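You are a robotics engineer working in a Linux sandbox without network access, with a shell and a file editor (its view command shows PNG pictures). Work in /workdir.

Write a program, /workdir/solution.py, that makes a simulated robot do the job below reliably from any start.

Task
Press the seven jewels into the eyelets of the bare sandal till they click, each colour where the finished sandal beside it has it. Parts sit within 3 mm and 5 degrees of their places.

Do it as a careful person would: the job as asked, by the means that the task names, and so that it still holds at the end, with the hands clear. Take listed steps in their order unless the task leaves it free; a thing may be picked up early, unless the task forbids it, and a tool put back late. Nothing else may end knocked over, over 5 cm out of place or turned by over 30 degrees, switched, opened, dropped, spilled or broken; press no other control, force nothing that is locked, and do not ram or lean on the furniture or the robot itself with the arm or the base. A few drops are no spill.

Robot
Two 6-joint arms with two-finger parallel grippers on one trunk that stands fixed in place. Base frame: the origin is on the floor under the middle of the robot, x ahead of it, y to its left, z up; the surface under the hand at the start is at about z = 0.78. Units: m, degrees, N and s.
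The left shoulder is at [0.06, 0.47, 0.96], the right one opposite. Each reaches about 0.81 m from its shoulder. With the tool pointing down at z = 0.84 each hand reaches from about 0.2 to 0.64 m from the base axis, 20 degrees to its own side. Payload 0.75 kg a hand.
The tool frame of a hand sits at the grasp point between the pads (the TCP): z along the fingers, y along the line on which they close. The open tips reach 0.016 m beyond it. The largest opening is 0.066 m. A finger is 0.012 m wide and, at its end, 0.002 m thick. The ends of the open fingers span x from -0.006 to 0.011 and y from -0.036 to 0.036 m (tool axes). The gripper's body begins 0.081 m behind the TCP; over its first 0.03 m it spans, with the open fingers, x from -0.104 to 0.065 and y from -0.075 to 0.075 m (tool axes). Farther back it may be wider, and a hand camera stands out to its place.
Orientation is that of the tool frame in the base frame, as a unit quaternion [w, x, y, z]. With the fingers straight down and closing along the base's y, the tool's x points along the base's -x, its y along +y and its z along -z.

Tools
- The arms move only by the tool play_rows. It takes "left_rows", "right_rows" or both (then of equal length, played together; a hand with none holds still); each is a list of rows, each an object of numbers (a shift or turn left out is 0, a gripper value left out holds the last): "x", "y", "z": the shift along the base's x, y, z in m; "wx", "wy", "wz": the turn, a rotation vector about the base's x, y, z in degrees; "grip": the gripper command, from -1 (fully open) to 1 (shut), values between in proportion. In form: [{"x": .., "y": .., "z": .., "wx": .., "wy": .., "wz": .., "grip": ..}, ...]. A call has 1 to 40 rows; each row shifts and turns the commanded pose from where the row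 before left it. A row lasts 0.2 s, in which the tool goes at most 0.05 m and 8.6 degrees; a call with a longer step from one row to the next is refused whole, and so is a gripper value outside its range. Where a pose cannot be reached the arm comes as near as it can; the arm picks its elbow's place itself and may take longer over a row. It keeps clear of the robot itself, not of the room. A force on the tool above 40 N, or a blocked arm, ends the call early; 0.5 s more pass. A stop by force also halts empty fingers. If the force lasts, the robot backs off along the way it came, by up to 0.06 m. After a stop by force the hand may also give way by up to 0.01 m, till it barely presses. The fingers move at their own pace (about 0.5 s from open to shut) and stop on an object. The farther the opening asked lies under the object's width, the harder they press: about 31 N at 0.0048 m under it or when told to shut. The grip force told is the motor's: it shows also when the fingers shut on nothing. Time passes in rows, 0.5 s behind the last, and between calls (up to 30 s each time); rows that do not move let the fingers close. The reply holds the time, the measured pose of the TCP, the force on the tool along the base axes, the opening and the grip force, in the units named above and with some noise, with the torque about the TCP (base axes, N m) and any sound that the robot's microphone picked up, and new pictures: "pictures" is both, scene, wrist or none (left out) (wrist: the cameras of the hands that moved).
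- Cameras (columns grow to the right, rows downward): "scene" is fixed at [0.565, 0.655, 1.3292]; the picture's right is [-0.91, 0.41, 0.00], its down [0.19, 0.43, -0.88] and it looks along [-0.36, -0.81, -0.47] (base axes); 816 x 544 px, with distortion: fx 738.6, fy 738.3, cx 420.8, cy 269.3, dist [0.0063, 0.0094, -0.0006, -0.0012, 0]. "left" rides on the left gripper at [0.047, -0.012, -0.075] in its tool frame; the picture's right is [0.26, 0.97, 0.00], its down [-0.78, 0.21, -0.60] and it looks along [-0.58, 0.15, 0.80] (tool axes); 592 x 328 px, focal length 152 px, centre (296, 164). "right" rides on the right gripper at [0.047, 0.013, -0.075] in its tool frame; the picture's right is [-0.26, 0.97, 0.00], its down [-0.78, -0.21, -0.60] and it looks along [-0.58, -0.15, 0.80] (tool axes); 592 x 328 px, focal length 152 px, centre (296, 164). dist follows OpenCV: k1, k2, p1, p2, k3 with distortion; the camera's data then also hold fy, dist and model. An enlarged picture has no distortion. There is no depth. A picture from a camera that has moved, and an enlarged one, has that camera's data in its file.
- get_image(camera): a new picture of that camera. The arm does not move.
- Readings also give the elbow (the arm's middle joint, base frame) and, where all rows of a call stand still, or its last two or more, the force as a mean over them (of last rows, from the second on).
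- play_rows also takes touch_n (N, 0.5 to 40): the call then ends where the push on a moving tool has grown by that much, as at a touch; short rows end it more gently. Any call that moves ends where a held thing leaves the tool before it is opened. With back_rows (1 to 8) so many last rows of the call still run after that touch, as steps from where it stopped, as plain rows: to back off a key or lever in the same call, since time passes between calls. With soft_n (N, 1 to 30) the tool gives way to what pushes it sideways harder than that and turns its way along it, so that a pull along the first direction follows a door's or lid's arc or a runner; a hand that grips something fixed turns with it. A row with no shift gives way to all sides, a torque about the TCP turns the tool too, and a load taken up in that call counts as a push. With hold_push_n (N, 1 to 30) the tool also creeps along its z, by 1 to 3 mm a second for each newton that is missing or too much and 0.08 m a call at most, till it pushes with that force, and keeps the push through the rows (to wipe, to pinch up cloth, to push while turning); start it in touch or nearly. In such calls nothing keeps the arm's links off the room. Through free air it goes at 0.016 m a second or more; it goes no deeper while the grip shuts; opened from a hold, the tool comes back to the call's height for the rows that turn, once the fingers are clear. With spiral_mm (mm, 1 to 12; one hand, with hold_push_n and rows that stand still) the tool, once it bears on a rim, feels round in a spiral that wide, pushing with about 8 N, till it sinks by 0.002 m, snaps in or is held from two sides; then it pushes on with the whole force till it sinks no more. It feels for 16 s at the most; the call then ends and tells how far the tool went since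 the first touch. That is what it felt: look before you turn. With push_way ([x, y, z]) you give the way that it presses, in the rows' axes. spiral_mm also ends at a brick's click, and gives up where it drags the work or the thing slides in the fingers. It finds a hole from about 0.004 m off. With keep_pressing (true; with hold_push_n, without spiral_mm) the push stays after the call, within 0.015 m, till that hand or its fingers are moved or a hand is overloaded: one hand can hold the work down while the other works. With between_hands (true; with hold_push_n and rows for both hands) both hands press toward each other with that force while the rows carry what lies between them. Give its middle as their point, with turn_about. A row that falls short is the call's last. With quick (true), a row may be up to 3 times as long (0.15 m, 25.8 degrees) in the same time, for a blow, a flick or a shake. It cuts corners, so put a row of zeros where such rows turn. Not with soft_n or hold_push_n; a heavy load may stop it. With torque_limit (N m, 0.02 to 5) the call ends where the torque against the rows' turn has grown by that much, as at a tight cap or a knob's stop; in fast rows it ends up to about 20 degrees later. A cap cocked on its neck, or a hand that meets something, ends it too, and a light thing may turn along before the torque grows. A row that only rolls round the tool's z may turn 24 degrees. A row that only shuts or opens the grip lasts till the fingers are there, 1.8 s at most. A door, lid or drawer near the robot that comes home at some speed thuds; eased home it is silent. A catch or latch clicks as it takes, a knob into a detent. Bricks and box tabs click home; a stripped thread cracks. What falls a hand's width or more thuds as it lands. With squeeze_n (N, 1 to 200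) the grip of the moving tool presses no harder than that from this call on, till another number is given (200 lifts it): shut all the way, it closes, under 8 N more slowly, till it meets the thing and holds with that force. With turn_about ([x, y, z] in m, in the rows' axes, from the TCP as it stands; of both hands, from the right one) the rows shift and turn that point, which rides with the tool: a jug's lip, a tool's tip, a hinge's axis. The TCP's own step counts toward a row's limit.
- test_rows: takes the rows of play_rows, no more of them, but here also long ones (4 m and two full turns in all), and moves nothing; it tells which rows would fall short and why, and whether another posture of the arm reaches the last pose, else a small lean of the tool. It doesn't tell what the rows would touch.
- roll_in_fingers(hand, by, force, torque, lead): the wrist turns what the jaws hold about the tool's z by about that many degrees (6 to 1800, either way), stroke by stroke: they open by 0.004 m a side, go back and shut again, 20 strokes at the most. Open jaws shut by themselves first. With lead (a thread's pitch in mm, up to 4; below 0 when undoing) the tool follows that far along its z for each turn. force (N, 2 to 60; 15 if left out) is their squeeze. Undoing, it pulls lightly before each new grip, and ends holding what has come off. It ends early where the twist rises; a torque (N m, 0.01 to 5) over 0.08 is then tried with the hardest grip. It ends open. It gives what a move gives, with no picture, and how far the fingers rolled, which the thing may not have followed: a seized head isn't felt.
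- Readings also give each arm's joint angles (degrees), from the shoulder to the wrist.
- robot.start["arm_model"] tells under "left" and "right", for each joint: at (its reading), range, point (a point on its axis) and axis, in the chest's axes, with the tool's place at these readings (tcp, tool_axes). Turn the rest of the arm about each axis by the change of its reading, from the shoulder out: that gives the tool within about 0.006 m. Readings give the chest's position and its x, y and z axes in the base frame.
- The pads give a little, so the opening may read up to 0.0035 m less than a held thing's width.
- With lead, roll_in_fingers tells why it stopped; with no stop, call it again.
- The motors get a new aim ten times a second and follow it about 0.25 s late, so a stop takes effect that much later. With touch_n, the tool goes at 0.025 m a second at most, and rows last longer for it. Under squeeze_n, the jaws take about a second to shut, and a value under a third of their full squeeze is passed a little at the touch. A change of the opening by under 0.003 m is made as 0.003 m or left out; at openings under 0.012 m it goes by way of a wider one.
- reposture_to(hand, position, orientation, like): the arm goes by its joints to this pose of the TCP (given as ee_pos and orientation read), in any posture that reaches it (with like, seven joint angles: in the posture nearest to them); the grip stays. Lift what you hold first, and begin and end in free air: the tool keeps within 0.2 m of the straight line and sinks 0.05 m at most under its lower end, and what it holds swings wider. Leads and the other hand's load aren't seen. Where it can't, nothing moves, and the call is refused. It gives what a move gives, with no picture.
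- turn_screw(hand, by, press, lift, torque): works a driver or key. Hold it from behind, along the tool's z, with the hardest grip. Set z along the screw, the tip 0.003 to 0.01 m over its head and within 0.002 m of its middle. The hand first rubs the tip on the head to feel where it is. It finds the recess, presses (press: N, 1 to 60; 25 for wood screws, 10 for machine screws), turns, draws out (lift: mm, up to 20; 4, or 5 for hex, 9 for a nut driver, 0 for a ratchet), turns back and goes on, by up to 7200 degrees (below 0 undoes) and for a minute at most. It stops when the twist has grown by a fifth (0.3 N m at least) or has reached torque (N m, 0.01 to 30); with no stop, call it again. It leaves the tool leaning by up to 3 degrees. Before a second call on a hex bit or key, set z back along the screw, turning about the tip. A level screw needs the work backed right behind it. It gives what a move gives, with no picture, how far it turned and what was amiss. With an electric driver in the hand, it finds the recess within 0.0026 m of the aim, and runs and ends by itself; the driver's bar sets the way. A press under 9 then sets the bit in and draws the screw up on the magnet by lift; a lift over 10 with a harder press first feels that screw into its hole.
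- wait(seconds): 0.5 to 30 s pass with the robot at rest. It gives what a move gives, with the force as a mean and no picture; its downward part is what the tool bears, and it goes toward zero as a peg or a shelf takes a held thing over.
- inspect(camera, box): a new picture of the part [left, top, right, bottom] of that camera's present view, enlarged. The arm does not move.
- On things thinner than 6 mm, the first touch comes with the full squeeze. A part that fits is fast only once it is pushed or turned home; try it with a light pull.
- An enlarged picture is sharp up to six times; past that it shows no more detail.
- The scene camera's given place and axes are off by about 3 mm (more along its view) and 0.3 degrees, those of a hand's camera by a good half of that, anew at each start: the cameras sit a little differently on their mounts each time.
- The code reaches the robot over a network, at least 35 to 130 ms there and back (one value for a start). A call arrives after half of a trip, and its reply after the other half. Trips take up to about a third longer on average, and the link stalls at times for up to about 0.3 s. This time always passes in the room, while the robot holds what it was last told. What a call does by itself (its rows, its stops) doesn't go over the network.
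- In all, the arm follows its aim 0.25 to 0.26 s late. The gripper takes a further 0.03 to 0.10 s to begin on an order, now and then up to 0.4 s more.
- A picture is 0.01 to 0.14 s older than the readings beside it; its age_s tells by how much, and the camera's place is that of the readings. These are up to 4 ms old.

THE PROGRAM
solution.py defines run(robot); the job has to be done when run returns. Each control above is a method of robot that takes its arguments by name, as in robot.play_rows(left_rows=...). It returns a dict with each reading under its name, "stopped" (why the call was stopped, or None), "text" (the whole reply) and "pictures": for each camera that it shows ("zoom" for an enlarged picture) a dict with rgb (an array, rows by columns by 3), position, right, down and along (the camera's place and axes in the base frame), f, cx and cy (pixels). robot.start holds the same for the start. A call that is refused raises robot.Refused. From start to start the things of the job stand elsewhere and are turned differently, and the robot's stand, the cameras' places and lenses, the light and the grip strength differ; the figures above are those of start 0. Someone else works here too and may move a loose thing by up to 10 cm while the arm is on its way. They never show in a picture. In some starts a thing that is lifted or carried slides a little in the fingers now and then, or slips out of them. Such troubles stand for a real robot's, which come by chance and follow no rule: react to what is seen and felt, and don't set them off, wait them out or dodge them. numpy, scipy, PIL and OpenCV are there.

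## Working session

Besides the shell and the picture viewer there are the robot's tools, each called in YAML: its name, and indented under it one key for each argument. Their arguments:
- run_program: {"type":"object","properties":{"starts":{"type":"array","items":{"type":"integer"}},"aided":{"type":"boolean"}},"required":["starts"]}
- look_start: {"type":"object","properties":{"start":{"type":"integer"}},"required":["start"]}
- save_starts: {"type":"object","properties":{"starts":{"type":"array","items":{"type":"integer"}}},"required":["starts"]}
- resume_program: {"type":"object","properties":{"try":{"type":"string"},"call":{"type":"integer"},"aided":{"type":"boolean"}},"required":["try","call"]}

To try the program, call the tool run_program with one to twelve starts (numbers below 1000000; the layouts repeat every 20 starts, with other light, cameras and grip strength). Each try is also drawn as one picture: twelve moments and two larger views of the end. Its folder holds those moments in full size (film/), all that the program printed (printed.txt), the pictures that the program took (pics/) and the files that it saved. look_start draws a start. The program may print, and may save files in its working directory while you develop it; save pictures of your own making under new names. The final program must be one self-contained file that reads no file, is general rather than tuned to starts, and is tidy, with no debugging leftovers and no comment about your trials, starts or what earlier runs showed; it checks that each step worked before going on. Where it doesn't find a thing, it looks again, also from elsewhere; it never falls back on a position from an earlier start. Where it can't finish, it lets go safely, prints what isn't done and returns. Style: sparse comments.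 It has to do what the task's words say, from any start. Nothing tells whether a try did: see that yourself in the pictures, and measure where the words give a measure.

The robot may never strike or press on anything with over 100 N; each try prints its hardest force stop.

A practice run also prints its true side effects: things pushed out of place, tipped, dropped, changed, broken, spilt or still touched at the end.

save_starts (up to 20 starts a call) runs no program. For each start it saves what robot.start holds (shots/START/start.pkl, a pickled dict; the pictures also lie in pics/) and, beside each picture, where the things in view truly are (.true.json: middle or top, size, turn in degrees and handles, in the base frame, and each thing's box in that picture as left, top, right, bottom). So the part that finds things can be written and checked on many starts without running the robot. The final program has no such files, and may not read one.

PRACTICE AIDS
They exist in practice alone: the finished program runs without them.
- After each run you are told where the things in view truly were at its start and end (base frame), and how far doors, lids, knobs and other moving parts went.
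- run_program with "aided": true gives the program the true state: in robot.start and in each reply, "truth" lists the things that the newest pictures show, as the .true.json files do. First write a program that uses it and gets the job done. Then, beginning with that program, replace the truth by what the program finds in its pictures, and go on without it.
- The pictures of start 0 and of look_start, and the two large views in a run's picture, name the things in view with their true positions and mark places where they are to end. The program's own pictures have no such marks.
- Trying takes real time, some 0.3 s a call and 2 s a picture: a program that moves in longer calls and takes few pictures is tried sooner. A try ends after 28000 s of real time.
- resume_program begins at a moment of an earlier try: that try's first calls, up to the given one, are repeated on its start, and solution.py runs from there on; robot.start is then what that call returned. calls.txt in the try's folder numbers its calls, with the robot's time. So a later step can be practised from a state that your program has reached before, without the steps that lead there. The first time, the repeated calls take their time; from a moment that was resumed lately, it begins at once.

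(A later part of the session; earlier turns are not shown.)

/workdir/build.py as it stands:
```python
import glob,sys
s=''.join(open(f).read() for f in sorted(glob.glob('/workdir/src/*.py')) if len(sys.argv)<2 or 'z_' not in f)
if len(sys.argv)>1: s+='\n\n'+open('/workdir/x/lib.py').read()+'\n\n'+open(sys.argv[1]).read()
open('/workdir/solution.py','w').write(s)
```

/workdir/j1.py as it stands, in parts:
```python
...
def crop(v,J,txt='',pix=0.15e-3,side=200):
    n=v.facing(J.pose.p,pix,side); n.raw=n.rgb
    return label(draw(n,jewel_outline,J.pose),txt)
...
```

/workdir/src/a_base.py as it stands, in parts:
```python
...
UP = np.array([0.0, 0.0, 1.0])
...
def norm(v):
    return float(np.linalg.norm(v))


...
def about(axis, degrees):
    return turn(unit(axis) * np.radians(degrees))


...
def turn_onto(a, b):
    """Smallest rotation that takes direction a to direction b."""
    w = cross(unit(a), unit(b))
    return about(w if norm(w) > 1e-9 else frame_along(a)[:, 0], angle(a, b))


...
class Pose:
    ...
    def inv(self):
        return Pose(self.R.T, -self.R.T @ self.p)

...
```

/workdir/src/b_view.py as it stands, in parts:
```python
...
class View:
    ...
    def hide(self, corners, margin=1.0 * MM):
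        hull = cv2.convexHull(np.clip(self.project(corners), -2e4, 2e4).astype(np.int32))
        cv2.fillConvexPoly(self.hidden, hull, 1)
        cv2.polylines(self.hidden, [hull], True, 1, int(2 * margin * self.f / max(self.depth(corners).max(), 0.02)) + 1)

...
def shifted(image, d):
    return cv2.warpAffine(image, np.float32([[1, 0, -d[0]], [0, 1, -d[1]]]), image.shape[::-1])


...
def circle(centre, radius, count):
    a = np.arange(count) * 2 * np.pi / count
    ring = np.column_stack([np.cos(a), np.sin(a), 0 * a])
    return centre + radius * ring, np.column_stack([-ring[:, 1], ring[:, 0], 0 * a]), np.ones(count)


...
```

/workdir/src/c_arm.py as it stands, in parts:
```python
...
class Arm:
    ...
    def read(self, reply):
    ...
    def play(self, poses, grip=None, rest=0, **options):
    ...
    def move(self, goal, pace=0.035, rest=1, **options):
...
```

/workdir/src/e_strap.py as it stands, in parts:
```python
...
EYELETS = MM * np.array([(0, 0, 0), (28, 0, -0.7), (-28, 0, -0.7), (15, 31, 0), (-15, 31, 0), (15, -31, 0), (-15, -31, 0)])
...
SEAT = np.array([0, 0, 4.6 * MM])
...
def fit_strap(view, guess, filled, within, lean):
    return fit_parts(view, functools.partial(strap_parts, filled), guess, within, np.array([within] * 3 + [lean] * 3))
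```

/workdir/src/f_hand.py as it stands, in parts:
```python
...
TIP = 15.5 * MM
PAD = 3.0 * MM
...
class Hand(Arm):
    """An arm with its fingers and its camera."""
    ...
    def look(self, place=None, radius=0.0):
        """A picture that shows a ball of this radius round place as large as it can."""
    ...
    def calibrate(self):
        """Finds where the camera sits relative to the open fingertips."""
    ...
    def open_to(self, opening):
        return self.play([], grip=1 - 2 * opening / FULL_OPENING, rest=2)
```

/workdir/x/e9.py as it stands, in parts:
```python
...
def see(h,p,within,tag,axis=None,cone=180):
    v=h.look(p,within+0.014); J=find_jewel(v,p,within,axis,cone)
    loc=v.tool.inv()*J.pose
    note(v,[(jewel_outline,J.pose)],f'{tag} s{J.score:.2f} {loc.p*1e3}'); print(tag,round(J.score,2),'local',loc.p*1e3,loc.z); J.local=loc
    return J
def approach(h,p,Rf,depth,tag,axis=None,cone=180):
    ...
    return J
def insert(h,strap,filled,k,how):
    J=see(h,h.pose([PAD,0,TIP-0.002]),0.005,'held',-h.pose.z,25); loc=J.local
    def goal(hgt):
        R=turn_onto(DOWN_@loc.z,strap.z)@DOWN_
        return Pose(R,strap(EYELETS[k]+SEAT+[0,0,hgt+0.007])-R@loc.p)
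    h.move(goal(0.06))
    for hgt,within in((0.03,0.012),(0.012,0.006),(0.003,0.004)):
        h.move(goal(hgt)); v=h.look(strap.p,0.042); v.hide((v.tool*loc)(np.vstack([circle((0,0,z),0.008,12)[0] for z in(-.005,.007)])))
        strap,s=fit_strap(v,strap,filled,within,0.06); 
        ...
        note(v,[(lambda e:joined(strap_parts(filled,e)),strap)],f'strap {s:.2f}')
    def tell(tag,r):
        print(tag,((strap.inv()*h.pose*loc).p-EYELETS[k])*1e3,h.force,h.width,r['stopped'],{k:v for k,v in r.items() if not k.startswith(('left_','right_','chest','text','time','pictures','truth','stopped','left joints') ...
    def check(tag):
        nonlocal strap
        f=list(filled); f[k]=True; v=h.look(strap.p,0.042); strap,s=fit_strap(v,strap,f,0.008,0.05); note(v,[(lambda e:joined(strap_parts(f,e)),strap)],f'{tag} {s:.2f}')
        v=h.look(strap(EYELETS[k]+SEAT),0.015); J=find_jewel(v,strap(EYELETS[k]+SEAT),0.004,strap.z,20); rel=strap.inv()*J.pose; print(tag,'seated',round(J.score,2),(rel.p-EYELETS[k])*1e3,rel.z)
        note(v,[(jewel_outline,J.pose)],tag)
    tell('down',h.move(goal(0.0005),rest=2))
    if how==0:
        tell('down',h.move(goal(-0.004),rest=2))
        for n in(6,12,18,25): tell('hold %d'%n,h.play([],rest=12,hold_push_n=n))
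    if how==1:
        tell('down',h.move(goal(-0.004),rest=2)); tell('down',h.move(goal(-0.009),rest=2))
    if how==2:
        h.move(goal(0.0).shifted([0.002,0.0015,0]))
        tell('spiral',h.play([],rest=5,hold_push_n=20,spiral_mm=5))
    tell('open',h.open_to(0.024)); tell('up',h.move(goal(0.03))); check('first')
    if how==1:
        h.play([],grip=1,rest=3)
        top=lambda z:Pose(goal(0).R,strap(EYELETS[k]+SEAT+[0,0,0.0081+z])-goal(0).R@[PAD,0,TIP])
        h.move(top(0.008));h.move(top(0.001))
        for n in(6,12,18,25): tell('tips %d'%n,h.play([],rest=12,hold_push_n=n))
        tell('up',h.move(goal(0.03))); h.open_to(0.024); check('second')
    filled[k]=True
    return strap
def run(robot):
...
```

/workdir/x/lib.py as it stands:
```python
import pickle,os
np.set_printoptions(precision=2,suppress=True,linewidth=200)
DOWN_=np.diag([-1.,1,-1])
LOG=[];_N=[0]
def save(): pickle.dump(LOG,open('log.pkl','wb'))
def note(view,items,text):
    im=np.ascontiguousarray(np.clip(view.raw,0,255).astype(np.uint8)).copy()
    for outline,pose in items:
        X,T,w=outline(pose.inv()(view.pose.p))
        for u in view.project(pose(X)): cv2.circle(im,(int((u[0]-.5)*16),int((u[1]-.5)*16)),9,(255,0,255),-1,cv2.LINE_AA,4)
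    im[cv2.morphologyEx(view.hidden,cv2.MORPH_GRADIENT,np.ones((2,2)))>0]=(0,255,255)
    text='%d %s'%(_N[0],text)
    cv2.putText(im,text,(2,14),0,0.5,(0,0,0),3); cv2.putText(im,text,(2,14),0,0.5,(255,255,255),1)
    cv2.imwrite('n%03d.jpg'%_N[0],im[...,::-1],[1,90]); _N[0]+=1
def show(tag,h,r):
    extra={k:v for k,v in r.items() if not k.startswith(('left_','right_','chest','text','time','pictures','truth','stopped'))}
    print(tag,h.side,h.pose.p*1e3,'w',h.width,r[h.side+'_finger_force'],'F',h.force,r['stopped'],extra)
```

View /workdir/v/m.png

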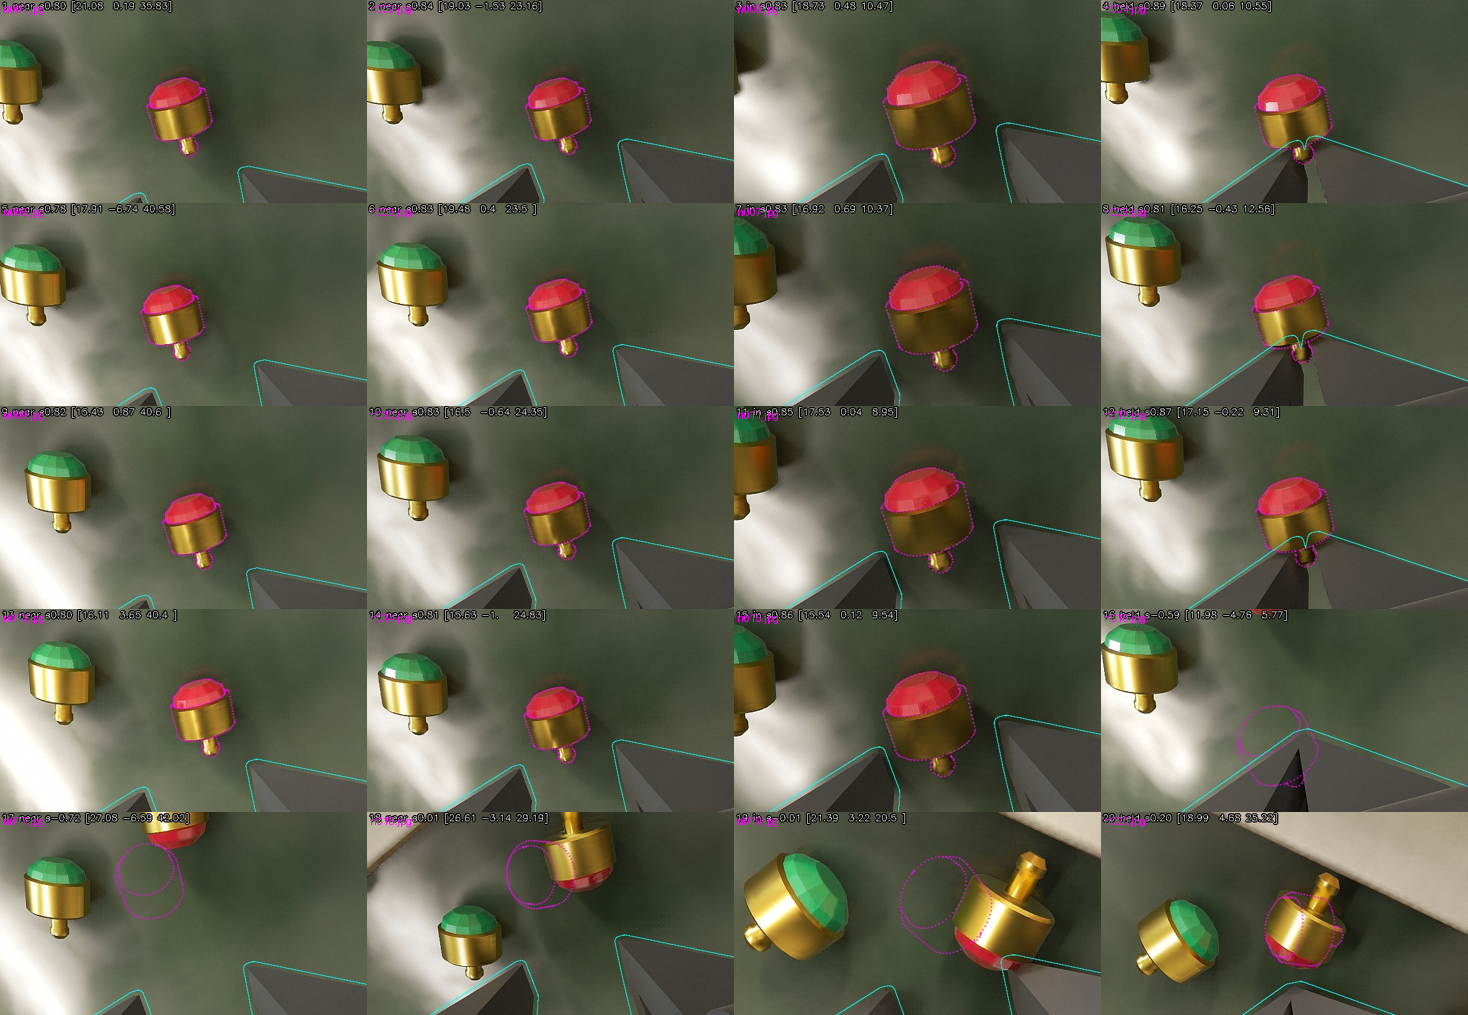

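```bash
cd /workdir
python3 - <<'E'
s=open('/workdir/x/e9.py').read()
a=s.index("    tell('down',h.move(goal(0.0005),rest=2))"); b=s.index("    filled[k]=True\n")
s=s[:a]+'''    def truth(tag):
        r=h.robot.get_image(camera='scene'); c=np.array([.328,.272])+EYELETS[k][:2]
        t=min((t for t in r['truth'] if 'jewel' in t['name']),key=lambda t:norm(t['centre'][:2]-c)); sd=[t for t in r['truth'] if t['name']=='bare sandal']
        print('   truth',tag,t['centre'],t['tilt'],t['foot_top_z'],[(x['centre'],x['tilt']) for x in sd])
    def tips():
        tell('open',h.open_to(0.024)); tell('up',h.move(goal(0.03))); truth('free')
        h.play([],grip=1,rest=3)
        top=lambda z:Pose(goal(0).R,strap(EYELETS[k]+SEAT+[0,0,0.0081+z])-goal(0).R@[PAD,0,TIP])
        h.move(top(0.008));h.move(top(0.002))
        for n in(8,12,16,22): tell('tips %d'%n,h.play([],rest=12,hold_push_n=n)); truth('')
        h.lead*=0; tell('up',h.move(goal(0.03))); h.open_to(0.024); truth('end')
    tell('down',h.move(goal(0.0005),rest=2)); truth('')
    if how==0:
        for z in(4,8,12,16,20,24): tell('down %d'%z,h.play([h.pose,h.pose.shifted(-0.004*strap.z)],rest=3)); truth('')
        h.play([h.pose,h.pose.shifted(0.018*strap.z)],rest=3)
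        tips()
    if how==1:
        for n in(6,12,18): tell('hold %d'%n,h.play([],rest=12,hold_push_n=n)); truth('')
        h.lead*=0
        for z in(-.005,0,.005,.01,.015): tell('pull %d'%(z*1e3),h.move(goal(z),rest=2)); truth('')
        h.move(goal(-0.007)); tips()
    if how==2:
        tell('down',h.move(goal(-0.004),rest=2)); truth(''); tell('down',h.move(goal(-0.007),rest=2)); truth(''); tips()
'''+s[b:]
open('/workdir/x/e11.py','w').write(s)
E
python3 build.py x/e11.py
```

```text
(no output)
```

run_program:
  starts: [14]
  aided: true

```text
start 14: the program ran to its end; ended at 188 s after 157 calls; force stops 0; side effects: none; picture: runs/014_start14/film.png
truly, at the start (base frame, m): red jewel middle [0.371, -0.135, 0.788], turned 78.0 degrees; white jewel middle [0.31, 0.007, 0.807], turned -90.0 degrees; white jewel middle [0.39, -0.037, 0.807], turned -90.0 degrees; green jewel middle [0.335, -0.108, 0.788], turned 54.0 degrees; green jewel middle [0.415, -0.099, 0.788], turned -70.0 degrees; blue jewel middle [0.35, 0.007, 0.807], turned -90.0 degrees; blue jewel middle [0.39, 0.007, 0.807], turned -90.0 degrees; bare sandal middle [0.328, 0.22, 0.822], turned 90.0 degrees; sandal board middle [0.39, 0.15, 0.792], turned -90.0 degrees; finished sandal middle [0.452, 0.22, 0.829], turned 90.0 degrees; middle bench drawer middle [0.406, 0.17, 0.662], slid to 0.0 (shut 0.0, open 0.33); olive duster middle [0.606, 0.284, 0.793], its own corners [[0.668, 0.346, 0.781], [0.549, 0.325, 0.782], [0.549, 0.255, 0.782], [0.67, 0.249, 0.782]], 36% lying open
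truly, at the end (base frame, m): red jewel middle [0.371, -0.135, 0.788], turned 78.0 degrees; white jewel middle [0.32, 0.269, 0.853], turned -90.0 degrees; white jewel middle [0.39, -0.037, 0.807], turned -90.0 degrees; green jewel middle [0.335, -0.108, 0.788], turned 54.0 degrees; green jewel middle [0.415, -0.099, 0.788], turned -70.0 degrees; blue jewel middle [0.342, 0.184, 0.806], turned 145.0 degrees; blue jewel middle [0.335, 0.3, 0.851], turned -90.0 degrees; bare sandal middle [0.32, 0.221, 0.822], turned 90.0 degrees; finished sandal middle [0.452, 0.22, 0.829], turned 90.0 degrees; sandal board middle [0.39, 0.15, 0.792], turned -90.0 degrees; olive duster middle [0.606, 0.284, 0.793], its own corners [[0.668, 0.346, 0.781], [0.549, 0.325, 0.782], [0.549, 0.255, 0.782], [0.67, 0.249, 0.782]], 36% lying open; school shoe middle [0.621, 0.425, 0.815], turned 4.0 degrees; right bench drawer middle [0.406, -0.337, 0.662], slid to 0.0 (shut 0.0, open 0.33); school shoe middle [0.619, 0.535, 0.815], turned 4.0 degrees; tie of the olive duster middle [0.705, 0.28, 0.782]
truly, parts that move: middle bench drawer slides from 0 (shut) to 330 (open) mm: 0 at the start, 0 to 0 on the way, 0 at the end; right bench drawer slides from 0 (shut) to 330 (open) mm: 0 at the start, 0 to 0 on the way, 0 at the end; left small cupboard door turns from 0 (shut) to 112 (open) degrees: 0 at the start, 0 to 0 on the way, 0 at the end
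 4 [0.852, 0.873] [([0.318, 0.223, 0.822], 0)]
tips 12 [ 5.71  1.09 17.3 ] [-2.1   3.05 13.99] 0.0 None {}
   truth  [0.342, 0.236, 0.862] 25 [0.849, 0.874] [([0.319, 0.223, 0.822], 0)]
tips 16 [  4.72  -0.47 -14.06] [-0.09  1.35 11.94] 0.0 None {}
   truth  [0.318, 0.27, 0.84] 0 [0.83, 0.849] [([0.319, 0.222, 0.815], 0)]
tips 22 [  5.11  -0.93 -16.71] [-3.68  5.06 23.83] 0.0 None {}
   truth  [0.319, 0.27, 0.837] 0 [0.828, 0.847] [([0.319, 0.222, 0.814], 0)]
up [-5.72  2.31 27.35] [-0.1  0.7 -6.5] 0.0 None {}
   truth end [0.319, 0.27, 0.853] 0 [0.844, 0.863] [([0.319, 0.222, 0.822], 0)]
up 0.82 local [ 5.97 -2.8  51.53] [ 0.    0.03 -1.  ]
up 0.82 local [ 2.71 -0.24 35.98] [ 0.    0.02 -1.  ]
err [ 0.56 -0.45  1.78]
up in 0.88 local [ 1.38 -0.64 14.07] [-0.01  0.03 -1.  ]
shut left [388.5   6.2 822.3] w 0.0146 32.1 F [  7.74 -10.63   5.76] None {"left joints allow a turn about the tool's z of": [230.0, -120.0]}
held 0.76 local [ 0.82  0.28 12.94] [-0.01  0.02 -1.  ]
strap 0.67 jewel rel [ 2.24  1.26 39.63] [ 0.02 -0.02  1.  ] [-5.85  0.01  2.92]
strap 0.62 jewel rel [-1.94 -0.58 23.42] [ 0.01 -0.01  1.  ] [-6.01 -0.41  2.95]
strap 0.64 jewel rel [ 0.35 -0.25 13.25] [0.02 0.02 1.  ] [-4.79 -1.6   3.05]
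down [ 0.26  1.37 11.02] [0.46 0.01 2.06] 0.0146 None {}
   truth  [0.332, 0.303, 0.861] 3 [0.851, 0.871] [([0.319, 0.222, 0.822], 0)]
down [-1.03  0.69  8.29] [0.85 0.43 3.83] 0.0146 None {}
   truth  [0.331, 0.303, 0.858] 2 [0.848, 0.868] [([0.319, 0.222, 0.822], 0)]
down [ 0.69 -0.12  5.06] [ 1.44 -0.88  4.41] 0.0146 None {}
   truth  [0.333, 0.302, 0.855] 3 [0.845, 0.865] [([0.319, 0.222, 0.822], 0)]
open [0.94 0.16 3.87] [ 2.12 -0.62  3.75] 0.0245 None {}
up [ 0.94 -1.15 41.11] [ 0.2 -0.2 -6.9] 0.0245 None {}
   truth free [0.333, 0.301, 0.851] 0 [0.842, 0.861] [([0.319, 0.222, 0.822], 0)]
tips 8 [ 4.2  -0.63 12.76] [-1.11  1.41 11.04] 0.0 None {}
   truth  [0.333, 0.301, 0.851] 0 [0.841, 0.861] [([0.319, 0.222, 0.823], 0)]
tips 12 [ 4.73 -0.98 12.71] [-1.65  2.03 14.75] 0.0 None {}
   truth  [0.334, 0.301, 0.851] 0 [0.841, 0.861] [([0.319, 0.222, 0.823], 0)]
tips 16 [ 5.33 -1.32 12.37] [-3.48  2.81 18.88] 0.0 None {}
   truth  [0.334, 0.3, 0.851] 1 [0.841, 0.861] [([0.319, 0.222, 0.823], 0)]
tips 22 [ 6.36 -1.8  12.4 ] [-4.43  4.01 24.97] 0.0 None {}
   truth  [0.335, 0.3, 0.851] 1 [0.841, 0.86] [([0.32, 0.221, 0.823], 1)]
up [-4.76  3.67 29.22] [ 0.  -0.2 -6.9] 0.0 None {}
   truth end [0.335, 0.3, 0.851] 0 [0.842, 0.861] [([0.32, 0.221, 0.822], 0)]
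```

```bash
cd /workdir && grep -v -E "^(up [0-9]|up in|err|shut)" runs/014_start14/printed.txt | cut -c1-170
```

```text
held 0.78 local [ 2.27  0.16 15.43] [-0.01  0.02 -1.  ]
strap 0.93 jewel rel [ 1.45  7.07 40.9 ] [-0.01 -0.04  1.  ] [-5.83  0.81  1.8 ]
strap 0.91 jewel rel [-2.24  0.34 23.88] [-0.  0.  1.] [-5.43  1.33  1.89]
strap 0.92 jewel rel [-0.04 -0.68 15.14] [ 0.02 -0.01  1.  ] [-5.79  0.02  1.96]
down [ 0.69  0.76 12.27] [ 8.4  -5.15 -1.59] 0.0144 None {}
   truth  [0.327, 0.27, 0.863] 4 [0.853, 0.873] [([0.328, 0.22, 0.822], 0)]
down 4 [ 1.47 -0.4  10.94] [ 5.08 -3.35  0.8 ] 0.0144 None {}
   truth  [0.328, 0.269, 0.862] 4 [0.851, 0.872] [([0.328, 0.22, 0.822], 0)]
down 8 [ 1.89 -0.47  9.52] [ 1.51 -0.8   4.01] 0.0144 None {}
   truth  [0.329, 0.268, 0.86] 5 [0.85, 0.871] [([0.328, 0.22, 0.822], 0)]
down 12 [1.88 0.1  5.25] [0.05 0.15 6.42] 0.0144 None {}
   truth  [0.328, 0.269, 0.856] 4 [0.846, 0.866] [([0.328, 0.22, 0.822], 0)]
down 16 [1.83 0.01 2.83] [-0.14  0.77  9.24] 0.0144 None {}
   truth  [0.329, 0.268, 0.854] 4 [0.843, 0.864] [([0.328, 0.22, 0.822], 0)]
down 20 [ 2.87 -0.58  2.06] [-3.21  3.76 18.32] 0.0144 None {}
   truth  [0.329, 0.268, 0.853] 3 [0.843, 0.863] [([0.328, 0.22, 0.822], 0)]
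down 24 [ 3.43 -0.53 -5.27] [-0.74  1.6  12.67] 0.0146 None {}
   truth  [0.329, 0.267, 0.848] 4 [0.837, 0.858] [([0.328, 0.219, 0.819], 0)]
open [-2.09  3.6   1.6 ] [ 0.3   0.13 -6.49] 0.0245 None {}
up [ 2.88 -3.65 44.49] [-0.1  0.4 -6.8] 0.0245 None {}
   truth free [0.324, 0.271, 0.853] 0 [0.844, 0.863] [([0.326, 0.222, 0.822], 0)]
tips 8 [ 2.58 -0.49 11.95] [-2.4   2.29 11.02] 0.0 None {}
   truth  [0.324, 0.27, 0.853] 1 [0.844, 0.863] [([0.326, 0.222, 0.822], 0)]
tips 12 [ 3.09 -0.91 11.9 ] [-2.62  1.91 14.84] 0.0 None {}
   truth  [0.325, 0.27, 0.853] 1 [0.843, 0.863] [([0.326, 0.222, 0.822], 0)]
tips 16 [ 3.63 -1.67 11.62] [-4.5   3.3  18.69] 0.0 None {}
   truth  [0.325, 0.269, 0.853] 2 [0.843, 0.863] [([0.326, 0.222, 0.822], 0)]
tips 22 [ 5.08 -2.86 11.4 ] [-5.07  4.15 24.97] 0.0 None {}
   truth  [0.325, 0.269, 0.853] 4 [0.843, 0.864] [([0.326, 0.222, 0.822], 0)]
up [-5.04  4.17 27.43] [ 0.5 -1.  -5.9] 0.0 None {}
   truth end [0.325, 0.269, 0.853] 0 [0.844, 0.863] [([0.326, 0.222, 0.822], 0)]
held 0.78 local [ 1.19  0.29 15.53] [-0.01  0.   -1.  ]
strap 0.77 jewel rel [ 2.88  1.41 40.48] [-0.  0.  1.] [-5.42  0.42  4.36]
strap 0.75 jewel rel [-1.86 -0.83 24.71] [-0.01  0.01  1.  ] [-5.    0.77  4.45]
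strap 0.71 jewel rel [-0.35  0.22 14.97] [-0. -0.  1.] [-4.98  0.86  4.44]
down [ 0.18  0.21 10.9 ] [-3.47  2.57  1.22] 0.0143 None {}
   truth  [0.34, 0.24, 0.863] 3 [0.853, 0.874] [([0.326, 0.222, 0.822], 0)]
hold 6 [ 2.06 -0.71  4.03] [-0.44  1.49  7.71] 0.0144 None {}
   truth  [0.341, 0.239, 0.857] 3 [0.846, 0.867] [([0.327, 0.222, 0.822], 0)]
hold 12 [ 1.81 -0.26  2.66] [-3.35  3.82 14.4 ] 0.0144 None {'heard': 'snap'}
   truth  [0.341, 0.239, 0.856] 3 [0.846, 0.866] [([0.327, 0.221, 0.822], 0)]
hold 18 [ 3.6  -0.72 -2.47] [-2.68  4.64 18.47] 0.0146 None {}
   truth  [0.341, 0.239, 0.854] 2 [0.844, 0.864] [([0.327, 0.221, 0.821], 0)]
pull -5 [-0.72 -0.63 -1.74] [ 8.7  -5.74 -3.35] 0.0146 None {}
   truth  [0.337, 0.238, 0.855] 2 [0.845, 0.865] [([0.323, 0.221, 0.822], 1)]
pull 0 [-5.46  1.29  6.89] [-0.32 -0.32 -6.67] 0.0146 None {'heard': 'pop'}
   truth  [0.333, 0.241, 0.863] 2 [0.853, 0.873] [([0.318, 0.223, 0.822], 0)]
pull 5 [-1.71  0.74 16.54] [-0.23  0.02 -6.35] 0.0146 None {}
   truth  [0.337, 0.241, 0.873] 3 [0.863, 0.883] [([0.318, 0.223, 0.822], 0)]
pull 10 [ 0.97 -0.62 22.19] [ 1.36 -1.65 -5.11] 0.0146 None {}
   truth  [0.339, 0.241, 0.878] 4 [0.868, 0.889] [([0.318, 0.223, 0.822], 0)]
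pull 15 [-1.72  1.28 26.12] [ 0.36  0.13 -6.24] 0.0146 None {}
   truth  [0.337, 0.243, 0.882] 3 [0.872, 0.892] [([0.318, 0.223, 0.822], 0)]
open [-0.4  -1.09  5.76] [ 1.31 -0.93  4.27] 0.0245 None {}
up [ 1.47 -0.52 41.07] [-0.2 -0.4 -6.9] 0.0245 None {}
   truth free [0.338, 0.238, 0.863] 0 [0.853, 0.872] [([0.318, 0.223, 0.822], 0)]
tips 8 [ 3.26 -0.38 19.04] [-3.56  3.47 11.18] 0.0 None {}
   truth  [0.34, 0.237, 0.862] 4 [0.852, 0.873] [([0.318, 0.223, 0.822], 0)]
tips 12 [ 5.71  1.09 17.3 ] [-2.1   3.05 13.99] 0.0 None {}
   truth  [0.342, 0.236, 0.862] 25 [0.849, 0.874] [([0.319, 0.223, 0.822], 0)]
tips 16 [  4.72  -0.47 -14.06] [-0.09  1.35 11.94] 0.0 None {}
   truth  [0.318, 0.27, 0.84] 0 [0.83, 0.849] [([0.319, 0.222, 0.815], 0)]
tips 22 [  5.11  -0.93 -16.71] [-3.68  5.06 23.83] 0.0 None {}
   truth  [0.319, 0.27, 0.837] 0 [0.828, 0.847] [([0.319, 0.222, 0.814], 0)]
up [-5.72  2.31 27.35] [-0.1  0.7 -6.5] 0.0 None {}
   truth end [0.319, 0.27, 0.853] 0 [0.844, 0.863] [([0.319, 0.222, 0.822], 0)]
held 0.76 local [ 0.82  0.28 12.94] [-0.01  0.02 -1.  ]
strap 0.67 jewel rel [ 2.24  1.26 39.63] [ 0.02 -0.02  1.  ] [-5.85  0.01  2.92]
strap 0.62 jewel rel [-1.94 -0.58 23.42] [ 0.01 -0.01  1.  ] [-6.01 -0.41  2.95]
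strap 0.64 jewel rel [ 0.35 -0.25 13.25] [0.02 0.02 1.  ] [-4.79 -1.6   3.05]
down [ 0.26  1.37 11.02] [0.46 0.01 2.06] 0.0146 None {}
   truth  [0.332, 0.303, 0.861] 3 [0.851, 0.871] [([0.319, 0.222, 0.822], 0)]
down [-1.03  0.69  8.29] [0.85 0.43 3.83] 0.0146 None {}
   truth  [0.331, 0.303, 0.858] 2 [0.848, 0.868] [([0.319, 0.222, 0.822], 0)]
down [ 0.69 -0.12  5.06] [ 1.44 -0.88  4.41] 0.0146 None {}
   truth  [0.333, 0.302, 0.855] 3 [0.845, 0.865] [([0.319, 0.222, 0.822], 0)]
open [0.94 0.16 3.87] [ 2.12 -0.62  3.75] 0.0245 None {}
up [ 0.94 -1.15 41.11] [ 0.2 -0.2 -6.9] 0.0245 None {}
   truth free [0.333, 0.301, 0.851] 0 [0.842, 0.861] [([0.319, 0.222, 0.822], 0)]
tips 8 [ 4.2  -0.63 12.76] [-1.11  1.41 11.04] 0.0 None {}
   truth  [0.333, 0.301, 0.851] 0 [0.841, 0.861] [([0.319, 0.222, 0.823], 0)]
tips 12 [ 4.73 -0.98 12.71] [-1.65  2.03 14.75] 0.0 None {}
   truth  [0.334, 0.301, 0.851] 0 [0.841, 0.861] [([0.319, 0.222, 0.823], 0)]
tips 16 [ 5.33 -1.32 12.37] [-3.48  2.81 18.88] 0.0 None {}
   truth  [0.334, 0.3, 0.851] 1 [0.841, 0.861] [([0.319, 0.222, 0.823], 0)]
tips 22 [ 6.36 -1.8  12.4 ] [-4.43  4.01 24.97] 0.0 None {}
   truth  [0.335, 0.3, 0.851] 1 [0.841, 0.86] [([0.32, 0.221, 0.823], 1)]
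up [-4.76  3.67 29.22] [ 0.  -0.2 -6.9] 0.0 None {}
   truth end [0.335, 0.3, 0.851] 0 [0.842, 0.861] [([0.32, 0.221, 0.822], 0)]
```

```bash
cd /workdir/runs/014_start14 && ls pics/*scene*.png | tr '\n' ' '; python3 - <<'E'
import glob,json,numpy as np
from PIL import Image, ImageDraw
fs=sorted(glob.glob('pics/*scene*.png'))
c=json.load(open(fs[0][:-3]+'json')); print({k:v for k,v in c.items() if k!='rgb'})
E
```

```text
pics/000_scene.png pics/030_scene.png pics/032_scene.png pics/034_scene.png pics/036_scene.png pics/038_scene.png pics/040_scene.png pics/042_scene.png pics/046_scene.png pics/052_scene.png pics/054_scene.png pics/056_scene.png pics/058_scene.png pics/061_scene.png pics/089_scene.png pics/091_scene.png pics/093_scene.png pics/095_scene.png pics/097_scene.png pics/099_scene.png pics/101_scene.png pics/103_scene.png pics/105_scene.png pics/109_scene.png pics/115_scene.png pics/117_scene.png pics/119_scene.png pics/121_scene.png pics/124_scene.png pics/150_scene.png pics/152_scene.png pics/154_scene.png pics/157_scene.png pics/162_scene.png pics/164_scene.png pics/166_scene.png pics/168_scene.png pics/171_scene.png {'position': [0.699, 0.346, 1.5275], 'right': [-0.5308, 0.8475, 0.0], 'down': [0.6123, 0.3836, -0.6913], 'along': [-0.5859, -0.367, -0.7225], 'f': 738.6, 'cx': 420.8, 'cy': 269.3, 'fy': 738.3, 'dist': [0.0063, 0.0094, -0.0006, -0.0012, 0], 'model': 'radial', 'age_s': 0.114}
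```

```bash
cd /workdir/runs/014_start14 && python3 - <<'E'
import json,numpy as np
from PIL import Image, ImageDraw
ims=[]
for n in (38,40,42,46,58,91,93,117,119,121):
    f=f'pics/{n:03d}_scene'; c=json.load(open(f+'.json')); d=np.array([.328,.25,.85])-c['position']
    u,v=[d@c[k]/(d@c['along'])*c['f']+c[m] for k,m in(('right','cx'),('down','cy'))]
    im=Image.open(f+'.png').convert('RGB').crop((int(u-60),int(v-60),int(u+60),int(v+60))).resize((300,300),Image.BICUBIC); ImageDraw.Draw(im).text((3,3),str(n),fill=(255,0,255)); ims.append(im)
W=Image.new('RGB',(1500,600))
for k,i in enumerate(ims): W.paste(i,(k%5*300,k//5*300))
W.save('/workdir/v/m.png')
E
```

```text
(no output)
```

View /workdir/v/m.png

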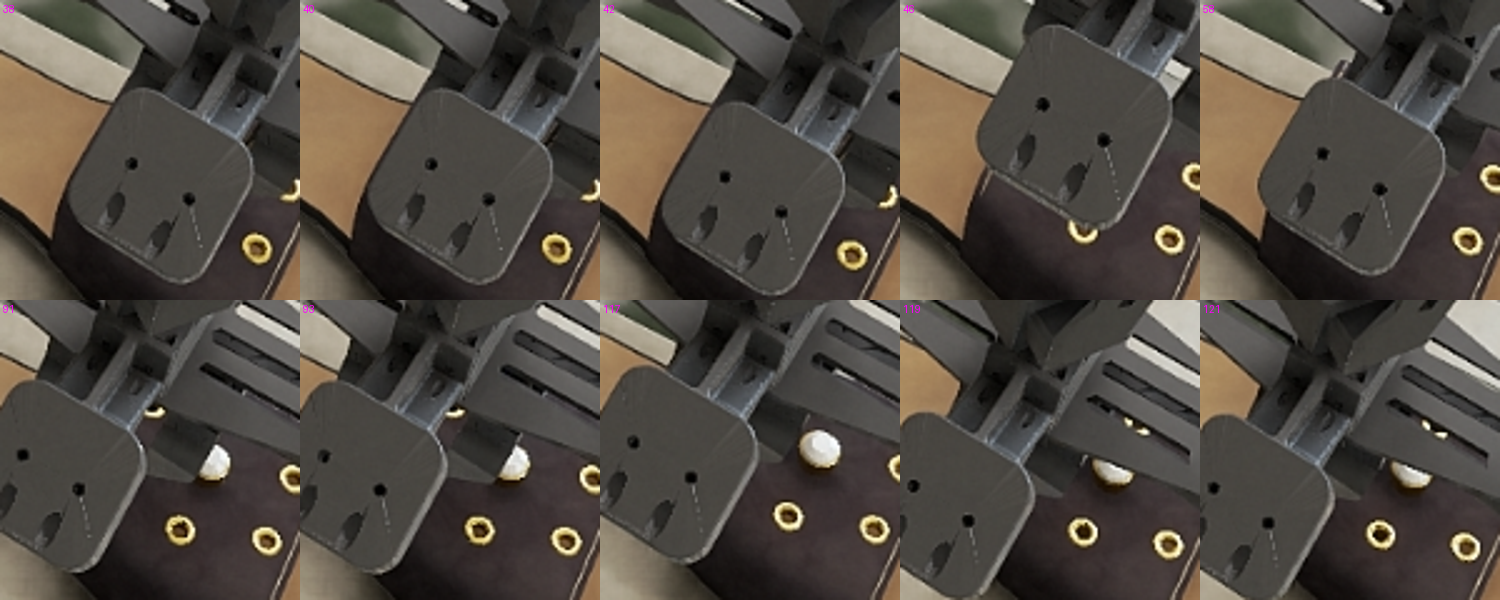

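```bash
cd /workdir && cat >> x/lib.py <<'E'
class Spy:
    def __init__(s,robot): s._r=robot; s.n=0; s.t=0; s.last=robot.start
    def __getattr__(s,name):
        f=getattr(s._r,name)
        if name in('start','Refused'): return f
        def g(**k):
            r=f(**k); s.n+=1; s.t=r.get('time',s.t); s.last=r
            odd={a:b for a,b in r.items() if a=='heard' or 'reach' in a or (a=='stopped' and b)}
            if odd: print('   !!',s.n,name,odd)
            return r
        return g
E
python3 - <<'E'
s=open('/workdir/x/e9.py').read()
a=s.index("def insert"); b=s.index("def run")
s=s[:a]+'''def insert(h,strap,filled,k,hows):
  for how in hows:
    J=see(h,h.pose([PAD,0,TIP-0.002]),0.005,'held',-h.pose.z,25); loc=J.local
    def goal(hgt):
        R=turn_onto(DOWN_@loc.z,strap.z)@DOWN_
        return Pose(R,strap(EYELETS[k]+SEAT+[0,0,hgt+0.007])-R@loc.p)
    for hgt,within in((0.03,0.014),(0.012,0.006),(0.003,0.004)):
        h.move(goal(hgt)); v=h.look(strap.p,0.042); v.hide((v.tool*loc)(np.vstack([circle((0,0,z),0.008,12)[0] for z in(-.005,.007)])))
        strap,s=fit_strap(v,strap,filled,within,0.06); 
    def tell(tag,r):
        r=h.robot.get_image(camera='scene'); c=np.array([.328,.272])+EYELETS[k][:2]
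        t=min((t for t in r['truth'] if 'jewel' in t['name']),key=lambda t:norm(t['centre'][:2]-c)); sd=[t for t in r['truth'] if t['name']=='bare sandal']
        print(tag,((strap.inv()*h.pose*loc).p-EYELETS[k])*1e3,h.force,h.width,t['centre'],t['tilt'],t['foot_top_z'],sd[0]['centre'])
    print('== how',how)
    h.move(goal(0.0005),rest=1); h.move(goal(-0.004),rest=1); tell('down',h.move(goal(-0.007),rest=2))
    if how: tell('hold %d'%how,h.play([],rest=15,hold_push_n=how))
    else:
        tell('open',h.open_to(0.02)); tell('shut',h.play([],grip=1,rest=3))
    tell('pull',h.play([h.pose.shifted(UP*z*0.002) for z in range(11)],rest=2))
    tell('pull',h.play([h.pose.shifted(UP*z*0.002) for z in range(11)],rest=2))
    h.lead*=0
def run(robot):
    robot=Spy(robot)
    L,Rr=Hand(robot,'left'),Hand(robot,'right')
    B=np.array([.39,.15,.792]); strap=Pose(about([1,0,0],-3.5),B+[-.062,.123,.06]); filled=[False]*7
    Rr.move(Pose(DOWN_,[0.3,-0.4,1.0])); L.move(Pose(DOWN_,[.33,.1,.93]))
    L.calibrate(); p=[.31,.007,.809]
    L.open_to(0.028); L.move(Pose(DOWN_,np.array(p)+[0,0,.1]))
    approach(L,np.array(p),lambda J:DOWN_,0.002,'up',UP,25)
    L.move(L.pose.shifted(UP*0.02)); L.move(L.pose.shifted(UP*0.07)); L.move(Pose(DOWN_,strap.p+UP*.08))
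    insert(L,strap,filled,0,[0,5,7,9,11,13,16])
'''
open('/workdir/x/e12.py','w').write(s)
E
python3 build.py x/e12.py
```

```text
(no output)
```

run_program:
  starts: [14]
  aided: true

```text
start 14: the program ran to its end; ended at 162 s after 137 calls; force stops 0; side effects: js jewel1 is still touched; picture: runs/015_start14/film.png
truly, at the start (base frame, m): red jewel middle [0.371, -0.135, 0.788], turned 78.0 degrees; white jewel middle [0.31, 0.007, 0.807], turned -90.0 degrees; white jewel middle [0.39, -0.037, 0.807], turned -90.0 degrees; green jewel middle [0.335, -0.108, 0.788], turned 54.0 degrees; green jewel middle [0.415, -0.099, 0.788], turned -70.0 degrees; blue jewel middle [0.35, 0.007, 0.807], turned -90.0 degrees; blue jewel middle [0.39, 0.007, 0.807], turned -90.0 degrees; bare sandal middle [0.328, 0.22, 0.822], turned 90.0 degrees; sandal board middle [0.39, 0.15, 0.792], turned -90.0 degrees; finished sandal middle [0.452, 0.22, 0.829], turned 90.0 degrees; middle bench drawer middle [0.406, 0.17, 0.662], slid to 0.0 (shut 0.0, open 0.33); olive duster middle [0.606, 0.284, 0.793], its own corners [[0.668, 0.346, 0.781], [0.549, 0.325, 0.782], [0.549, 0.255, 0.782], [0.67, 0.249, 0.782]], 36% lying open
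truly, at the end (base frame, m): red jewel middle [0.371, -0.135, 0.788], turned 78.0 degrees; white jewel middle [0.288, 0.292, 0.872], turned -83.0 degrees; white jewel middle [0.39, -0.037, 0.807], turned -90.0 degrees; green jewel middle [0.335, -0.108, 0.788], turned 54.0 degrees; green jewel middle [0.415, -0.099, 0.788], turned -70.0 degrees; blue jewel middle [0.35, 0.007, 0.807], turned -90.0 degrees; blue jewel middle [0.39, 0.007, 0.807], turned -90.0 degrees; bare sandal middle [0.313, 0.25, 0.822], turned 121.0 degrees; finished sandal middle [0.452, 0.22, 0.829], turned 90.0 degrees; sandal board middle [0.39, 0.15, 0.792], turned -90.0 degrees; olive duster middle [0.606, 0.284, 0.793], its own corners [[0.668, 0.346, 0.781], [0.549, 0.325, 0.782], [0.549, 0.255, 0.782], [0.67, 0.249, 0.782]], 36% lying open; right bench drawer middle [0.406, -0.337, 0.662], slid to 0.0 (shut 0.0, open 0.33); school shoe middle [0.621, 0.425, 0.815], turned 4.0 degrees; school shoe middle [0.619, 0.535, 0.815], turned 4.0 degrees; tie of the olive duster middle [0.705, 0.28, 0.782]
truly, parts that move: middle bench drawer slides from 0 (shut) to 330 (open) mm: 0 at the start, 0 to 0 on the way, 0 at the end; right bench drawer slides from 0 (shut) to 330 (open) mm: 0 at the start, 0 to 0 on the way, 0 at the end
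0.23  4.41] [ 1.79 -0.67  4.16] 0.0147 [0.319, 0.272, 0.855] 4 [0.845, 0.865] [0.324, 0.224, 0.822]
hold 7 [ 0.85  0.36 -2.57] [0.79 0.44 8.78] 0.0147 [0.32, 0.272, 0.847] 4 [0.837, 0.858] [0.324, 0.224, 0.819]
pull [-4.32  3.3   6.84] [ 0.04 -0.04 -6.51] 0.0146 [0.314, 0.275, 0.857] 3 [0.846, 0.867] [0.32, 0.227, 0.822]
pull [-4.63  0.42 26.56] [ 0.58  0.15 -6.4 ] 0.0146 [0.314, 0.274, 0.877] 3 [0.866, 0.887] [0.32, 0.227, 0.822]
held 0.73 local [ 1.13  0.21 12.16] [ 0.02  0.01 -1.  ]
== how 9
down [ 0.61 -0.03  4.16] [ 2.79 -0.64  4.03] 0.0146 [0.314, 0.275, 0.854] 4 [0.844, 0.864] [0.32, 0.227, 0.822]
hold 9 [ 0.24 -0.14 -5.1 ] [ 0.79  0.78 10.17] 0.0147 [0.313, 0.274, 0.845] 4 [0.834, 0.855] [0.32, 0.226, 0.818]
pull [-4.56  2.45  4.26] [ 0.51  0.64 -7.31] 0.0146 [0.308, 0.277, 0.854] 4 [0.844, 0.865] [0.316, 0.229, 0.822]
pull [-6.44 -0.27 23.38] [ 0.25  0.47 -7.03] 0.0146 [0.307, 0.276, 0.873] 4 [0.863, 0.883] [0.316, 0.229, 0.822]
held 0.51 local [-0.44 -0.9  13.11] [ 0.18  0.3  -0.94]
== how 11
down [ 0.39 -0.96  6.26] [-1.34  0.88 10.3 ] 0.0146 [0.306, 0.277, 0.86] 14 [0.848, 0.871] [0.316, 0.229, 0.822]
hold 11 [ 0.86  1.69 -8.59] [ 1.46 -1.42 10.15] 0.0146 [0.306, 0.278, 0.844] 14 [0.833, 0.856] [0.316, 0.233, 0.817]
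pull [-2.73  6.71  0.17] [ 1.64 -1.24 -5.  ] 0.0146 [0.302, 0.283, 0.853] 15 [0.841, 0.865] [0.315, 0.239, 0.821]
pull [-2.24  5.05 19.43] [-0.42  0.11 -5.77] 0.0146 [0.301, 0.284, 0.872] 16 [0.86, 0.884] [0.315, 0.241, 0.822]
held 0.7 local [ 1.17  0.19 12.08] [ 0.02  0.   -1.  ]
== how 13
down [0.5  0.37 4.83] [1.09 0.12 7.99] 0.0146 [0.299, 0.287, 0.854] 4 [0.843, 0.864] [0.315, 0.241, 0.822]
hold 13 [ 1.07 -0.5   4.36] [-1.29  3.14 15.64] 0.0147 [0.3, 0.286, 0.853] 2 [0.843, 0.863] [0.315, 0.241, 0.822]
pull [-5.29  3.67 12.71] [-0.46  0.51 -6.63] 0.0147 [0.292, 0.289, 0.861] 2 [0.851, 0.871] [0.313, 0.246, 0.822]
pull [-5.69  1.2  31.47] [ 0.31 -0.49 -6.97] 0.0147 [0.293, 0.288, 0.88] 2 [0.87, 0.89] [0.313, 0.246, 0.822]
held 0.76 local [ 1.21  0.2  13.17] [ 0.01 -0.03 -1.  ]
== how 16
down [0.78 0.05 4.48] [ 1.65 -1.06  4.73] 0.0147 [0.293, 0.29, 0.855] 4 [0.844, 0.865] [0.313, 0.246, 0.822]
hold 16 [ 1.96 -1.05 -6.34] [-1.27  2.26 16.6 ] 0.0147 [0.294, 0.288, 0.844] 4 [0.834, 0.855] [0.313, 0.245, 0.818]
pull [-0.31  1.14  4.37] [ 2.9  -0.55 -3.28] 0.0147 [0.291, 0.291, 0.855] 4 [0.844, 0.865] [0.314, 0.247, 0.824]
pull [-3.45  2.09 21.98] [ 0.12 -0.18 -6.98] 0.0147 [0.288, 0.292, 0.872] 4 [0.862, 0.882] [0.313, 0.25, 0.822]
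```

```bash
cd /workdir && grep -v -E "^(up [0-9]|up in|err|shut l)" runs/015_start14/printed.txt | cut -c1-170 | head -24; grep '!!' runs/015_start14/printed.txt
```

```text
held 0.81 local [ 2.15  0.19 12.37] [-0.    0.02 -1.  ]
== how 0
down [ 0.53 -0.52  4.67] [0.53 0.18 4.59] 0.0147 [0.328, 0.268, 0.855] 4 [0.844, 0.865] [0.328, 0.22, 0.822]
open [-0.42 -0.51  3.07] [-0.05  0.47  3.  ] 0.0197 [0.328, 0.268, 0.853] 0 [0.843, 0.863] [0.328, 0.22, 0.822]
shut [-0.31 -0.32  3.09] [-0.25  0.59  2.64] 0.0147 [0.328, 0.268, 0.854] 4 [0.843, 0.864] [0.328, 0.22, 0.822]
pull [-4.27  1.19 14.83] [ 0.58  0.45 -6.96] 0.0147 [0.324, 0.271, 0.865] 4 [0.855, 0.875] [0.326, 0.222, 0.822]
pull [-3.93 -2.05 33.91] [ 0.1   0.15 -6.44] 0.0147 [0.324, 0.27, 0.884] 4 [0.874, 0.895] [0.326, 0.222, 0.822]
held 0.73 local [ 1.22  0.17 12.01] [ 0.02  0.02 -1.  ]
== how 5
down [ 0.88 -0.16  4.19] [1.3  0.15 4.45] 0.0147 [0.324, 0.27, 0.854] 4 [0.844, 0.865] [0.326, 0.222, 0.822]
hold 5 [ 1.64 -0.69  0.62] [0.36 0.8  7.59] 0.0147 [0.325, 0.269, 0.851] 4 [0.84, 0.861] [0.327, 0.221, 0.821]
pull [-3.44  0.87 11.23] [-0.23  0.21 -6.81] 0.0147 [0.32, 0.272, 0.861] 3 [0.851, 0.871] [0.324, 0.224, 0.822]
pull [-4.01 -1.44 30.4 ] [ 0.19  0.1  -6.79] 0.0147 [0.32, 0.271, 0.88] 3 [0.87, 0.891] [0.324, 0.224, 0.822]
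held 0.74 local [ 1.14  0.2  12.16] [ 0.02  0.01 -1.  ]
== how 7
down [ 0.57 -0.23  4.41] [ 1.79 -0.67  4.16] 0.0147 [0.319, 0.272, 0.855] 4 [0.845, 0.865] [0.324, 0.224, 0.822]
hold 7 [ 0.85  0.36 -2.57] [0.79 0.44 8.78] 0.0147 [0.32, 0.272, 0.847] 4 [0.837, 0.858] [0.324, 0.224, 0.819]
pull [-4.32  3.3   6.84] [ 0.04 -0.04 -6.51] 0.0146 [0.314, 0.275, 0.857] 3 [0.846, 0.867] [0.32, 0.227, 0.822]
pull [-4.63  0.42 26.56] [ 0.58  0.15 -6.4 ] 0.0146 [0.314, 0.274, 0.877] 3 [0.866, 0.887] [0.32, 0.227, 0.822]
held 0.73 local [ 1.13  0.21 12.16] [ 0.02  0.01 -1.  ]
== how 9
down [ 0.61 -0.03  4.16] [ 2.79 -0.64  4.03] 0.0146 [0.314, 0.275, 0.854] 4 [0.844, 0.864] [0.32, 0.227, 0.822]
hold 9 [ 0.24 -0.14 -5.1 ] [ 0.79  0.78 10.17] 0.0147 [0.313, 0.274, 0.845] 4 [0.834, 0.855] [0.32, 0.226, 0.818]
pull [-4.56  2.45  4.26] [ 0.51  0.64 -7.31] 0.0146 [0.308, 0.277, 0.854] 4 [0.844, 0.865] [0.316, 0.229, 0.822]
```

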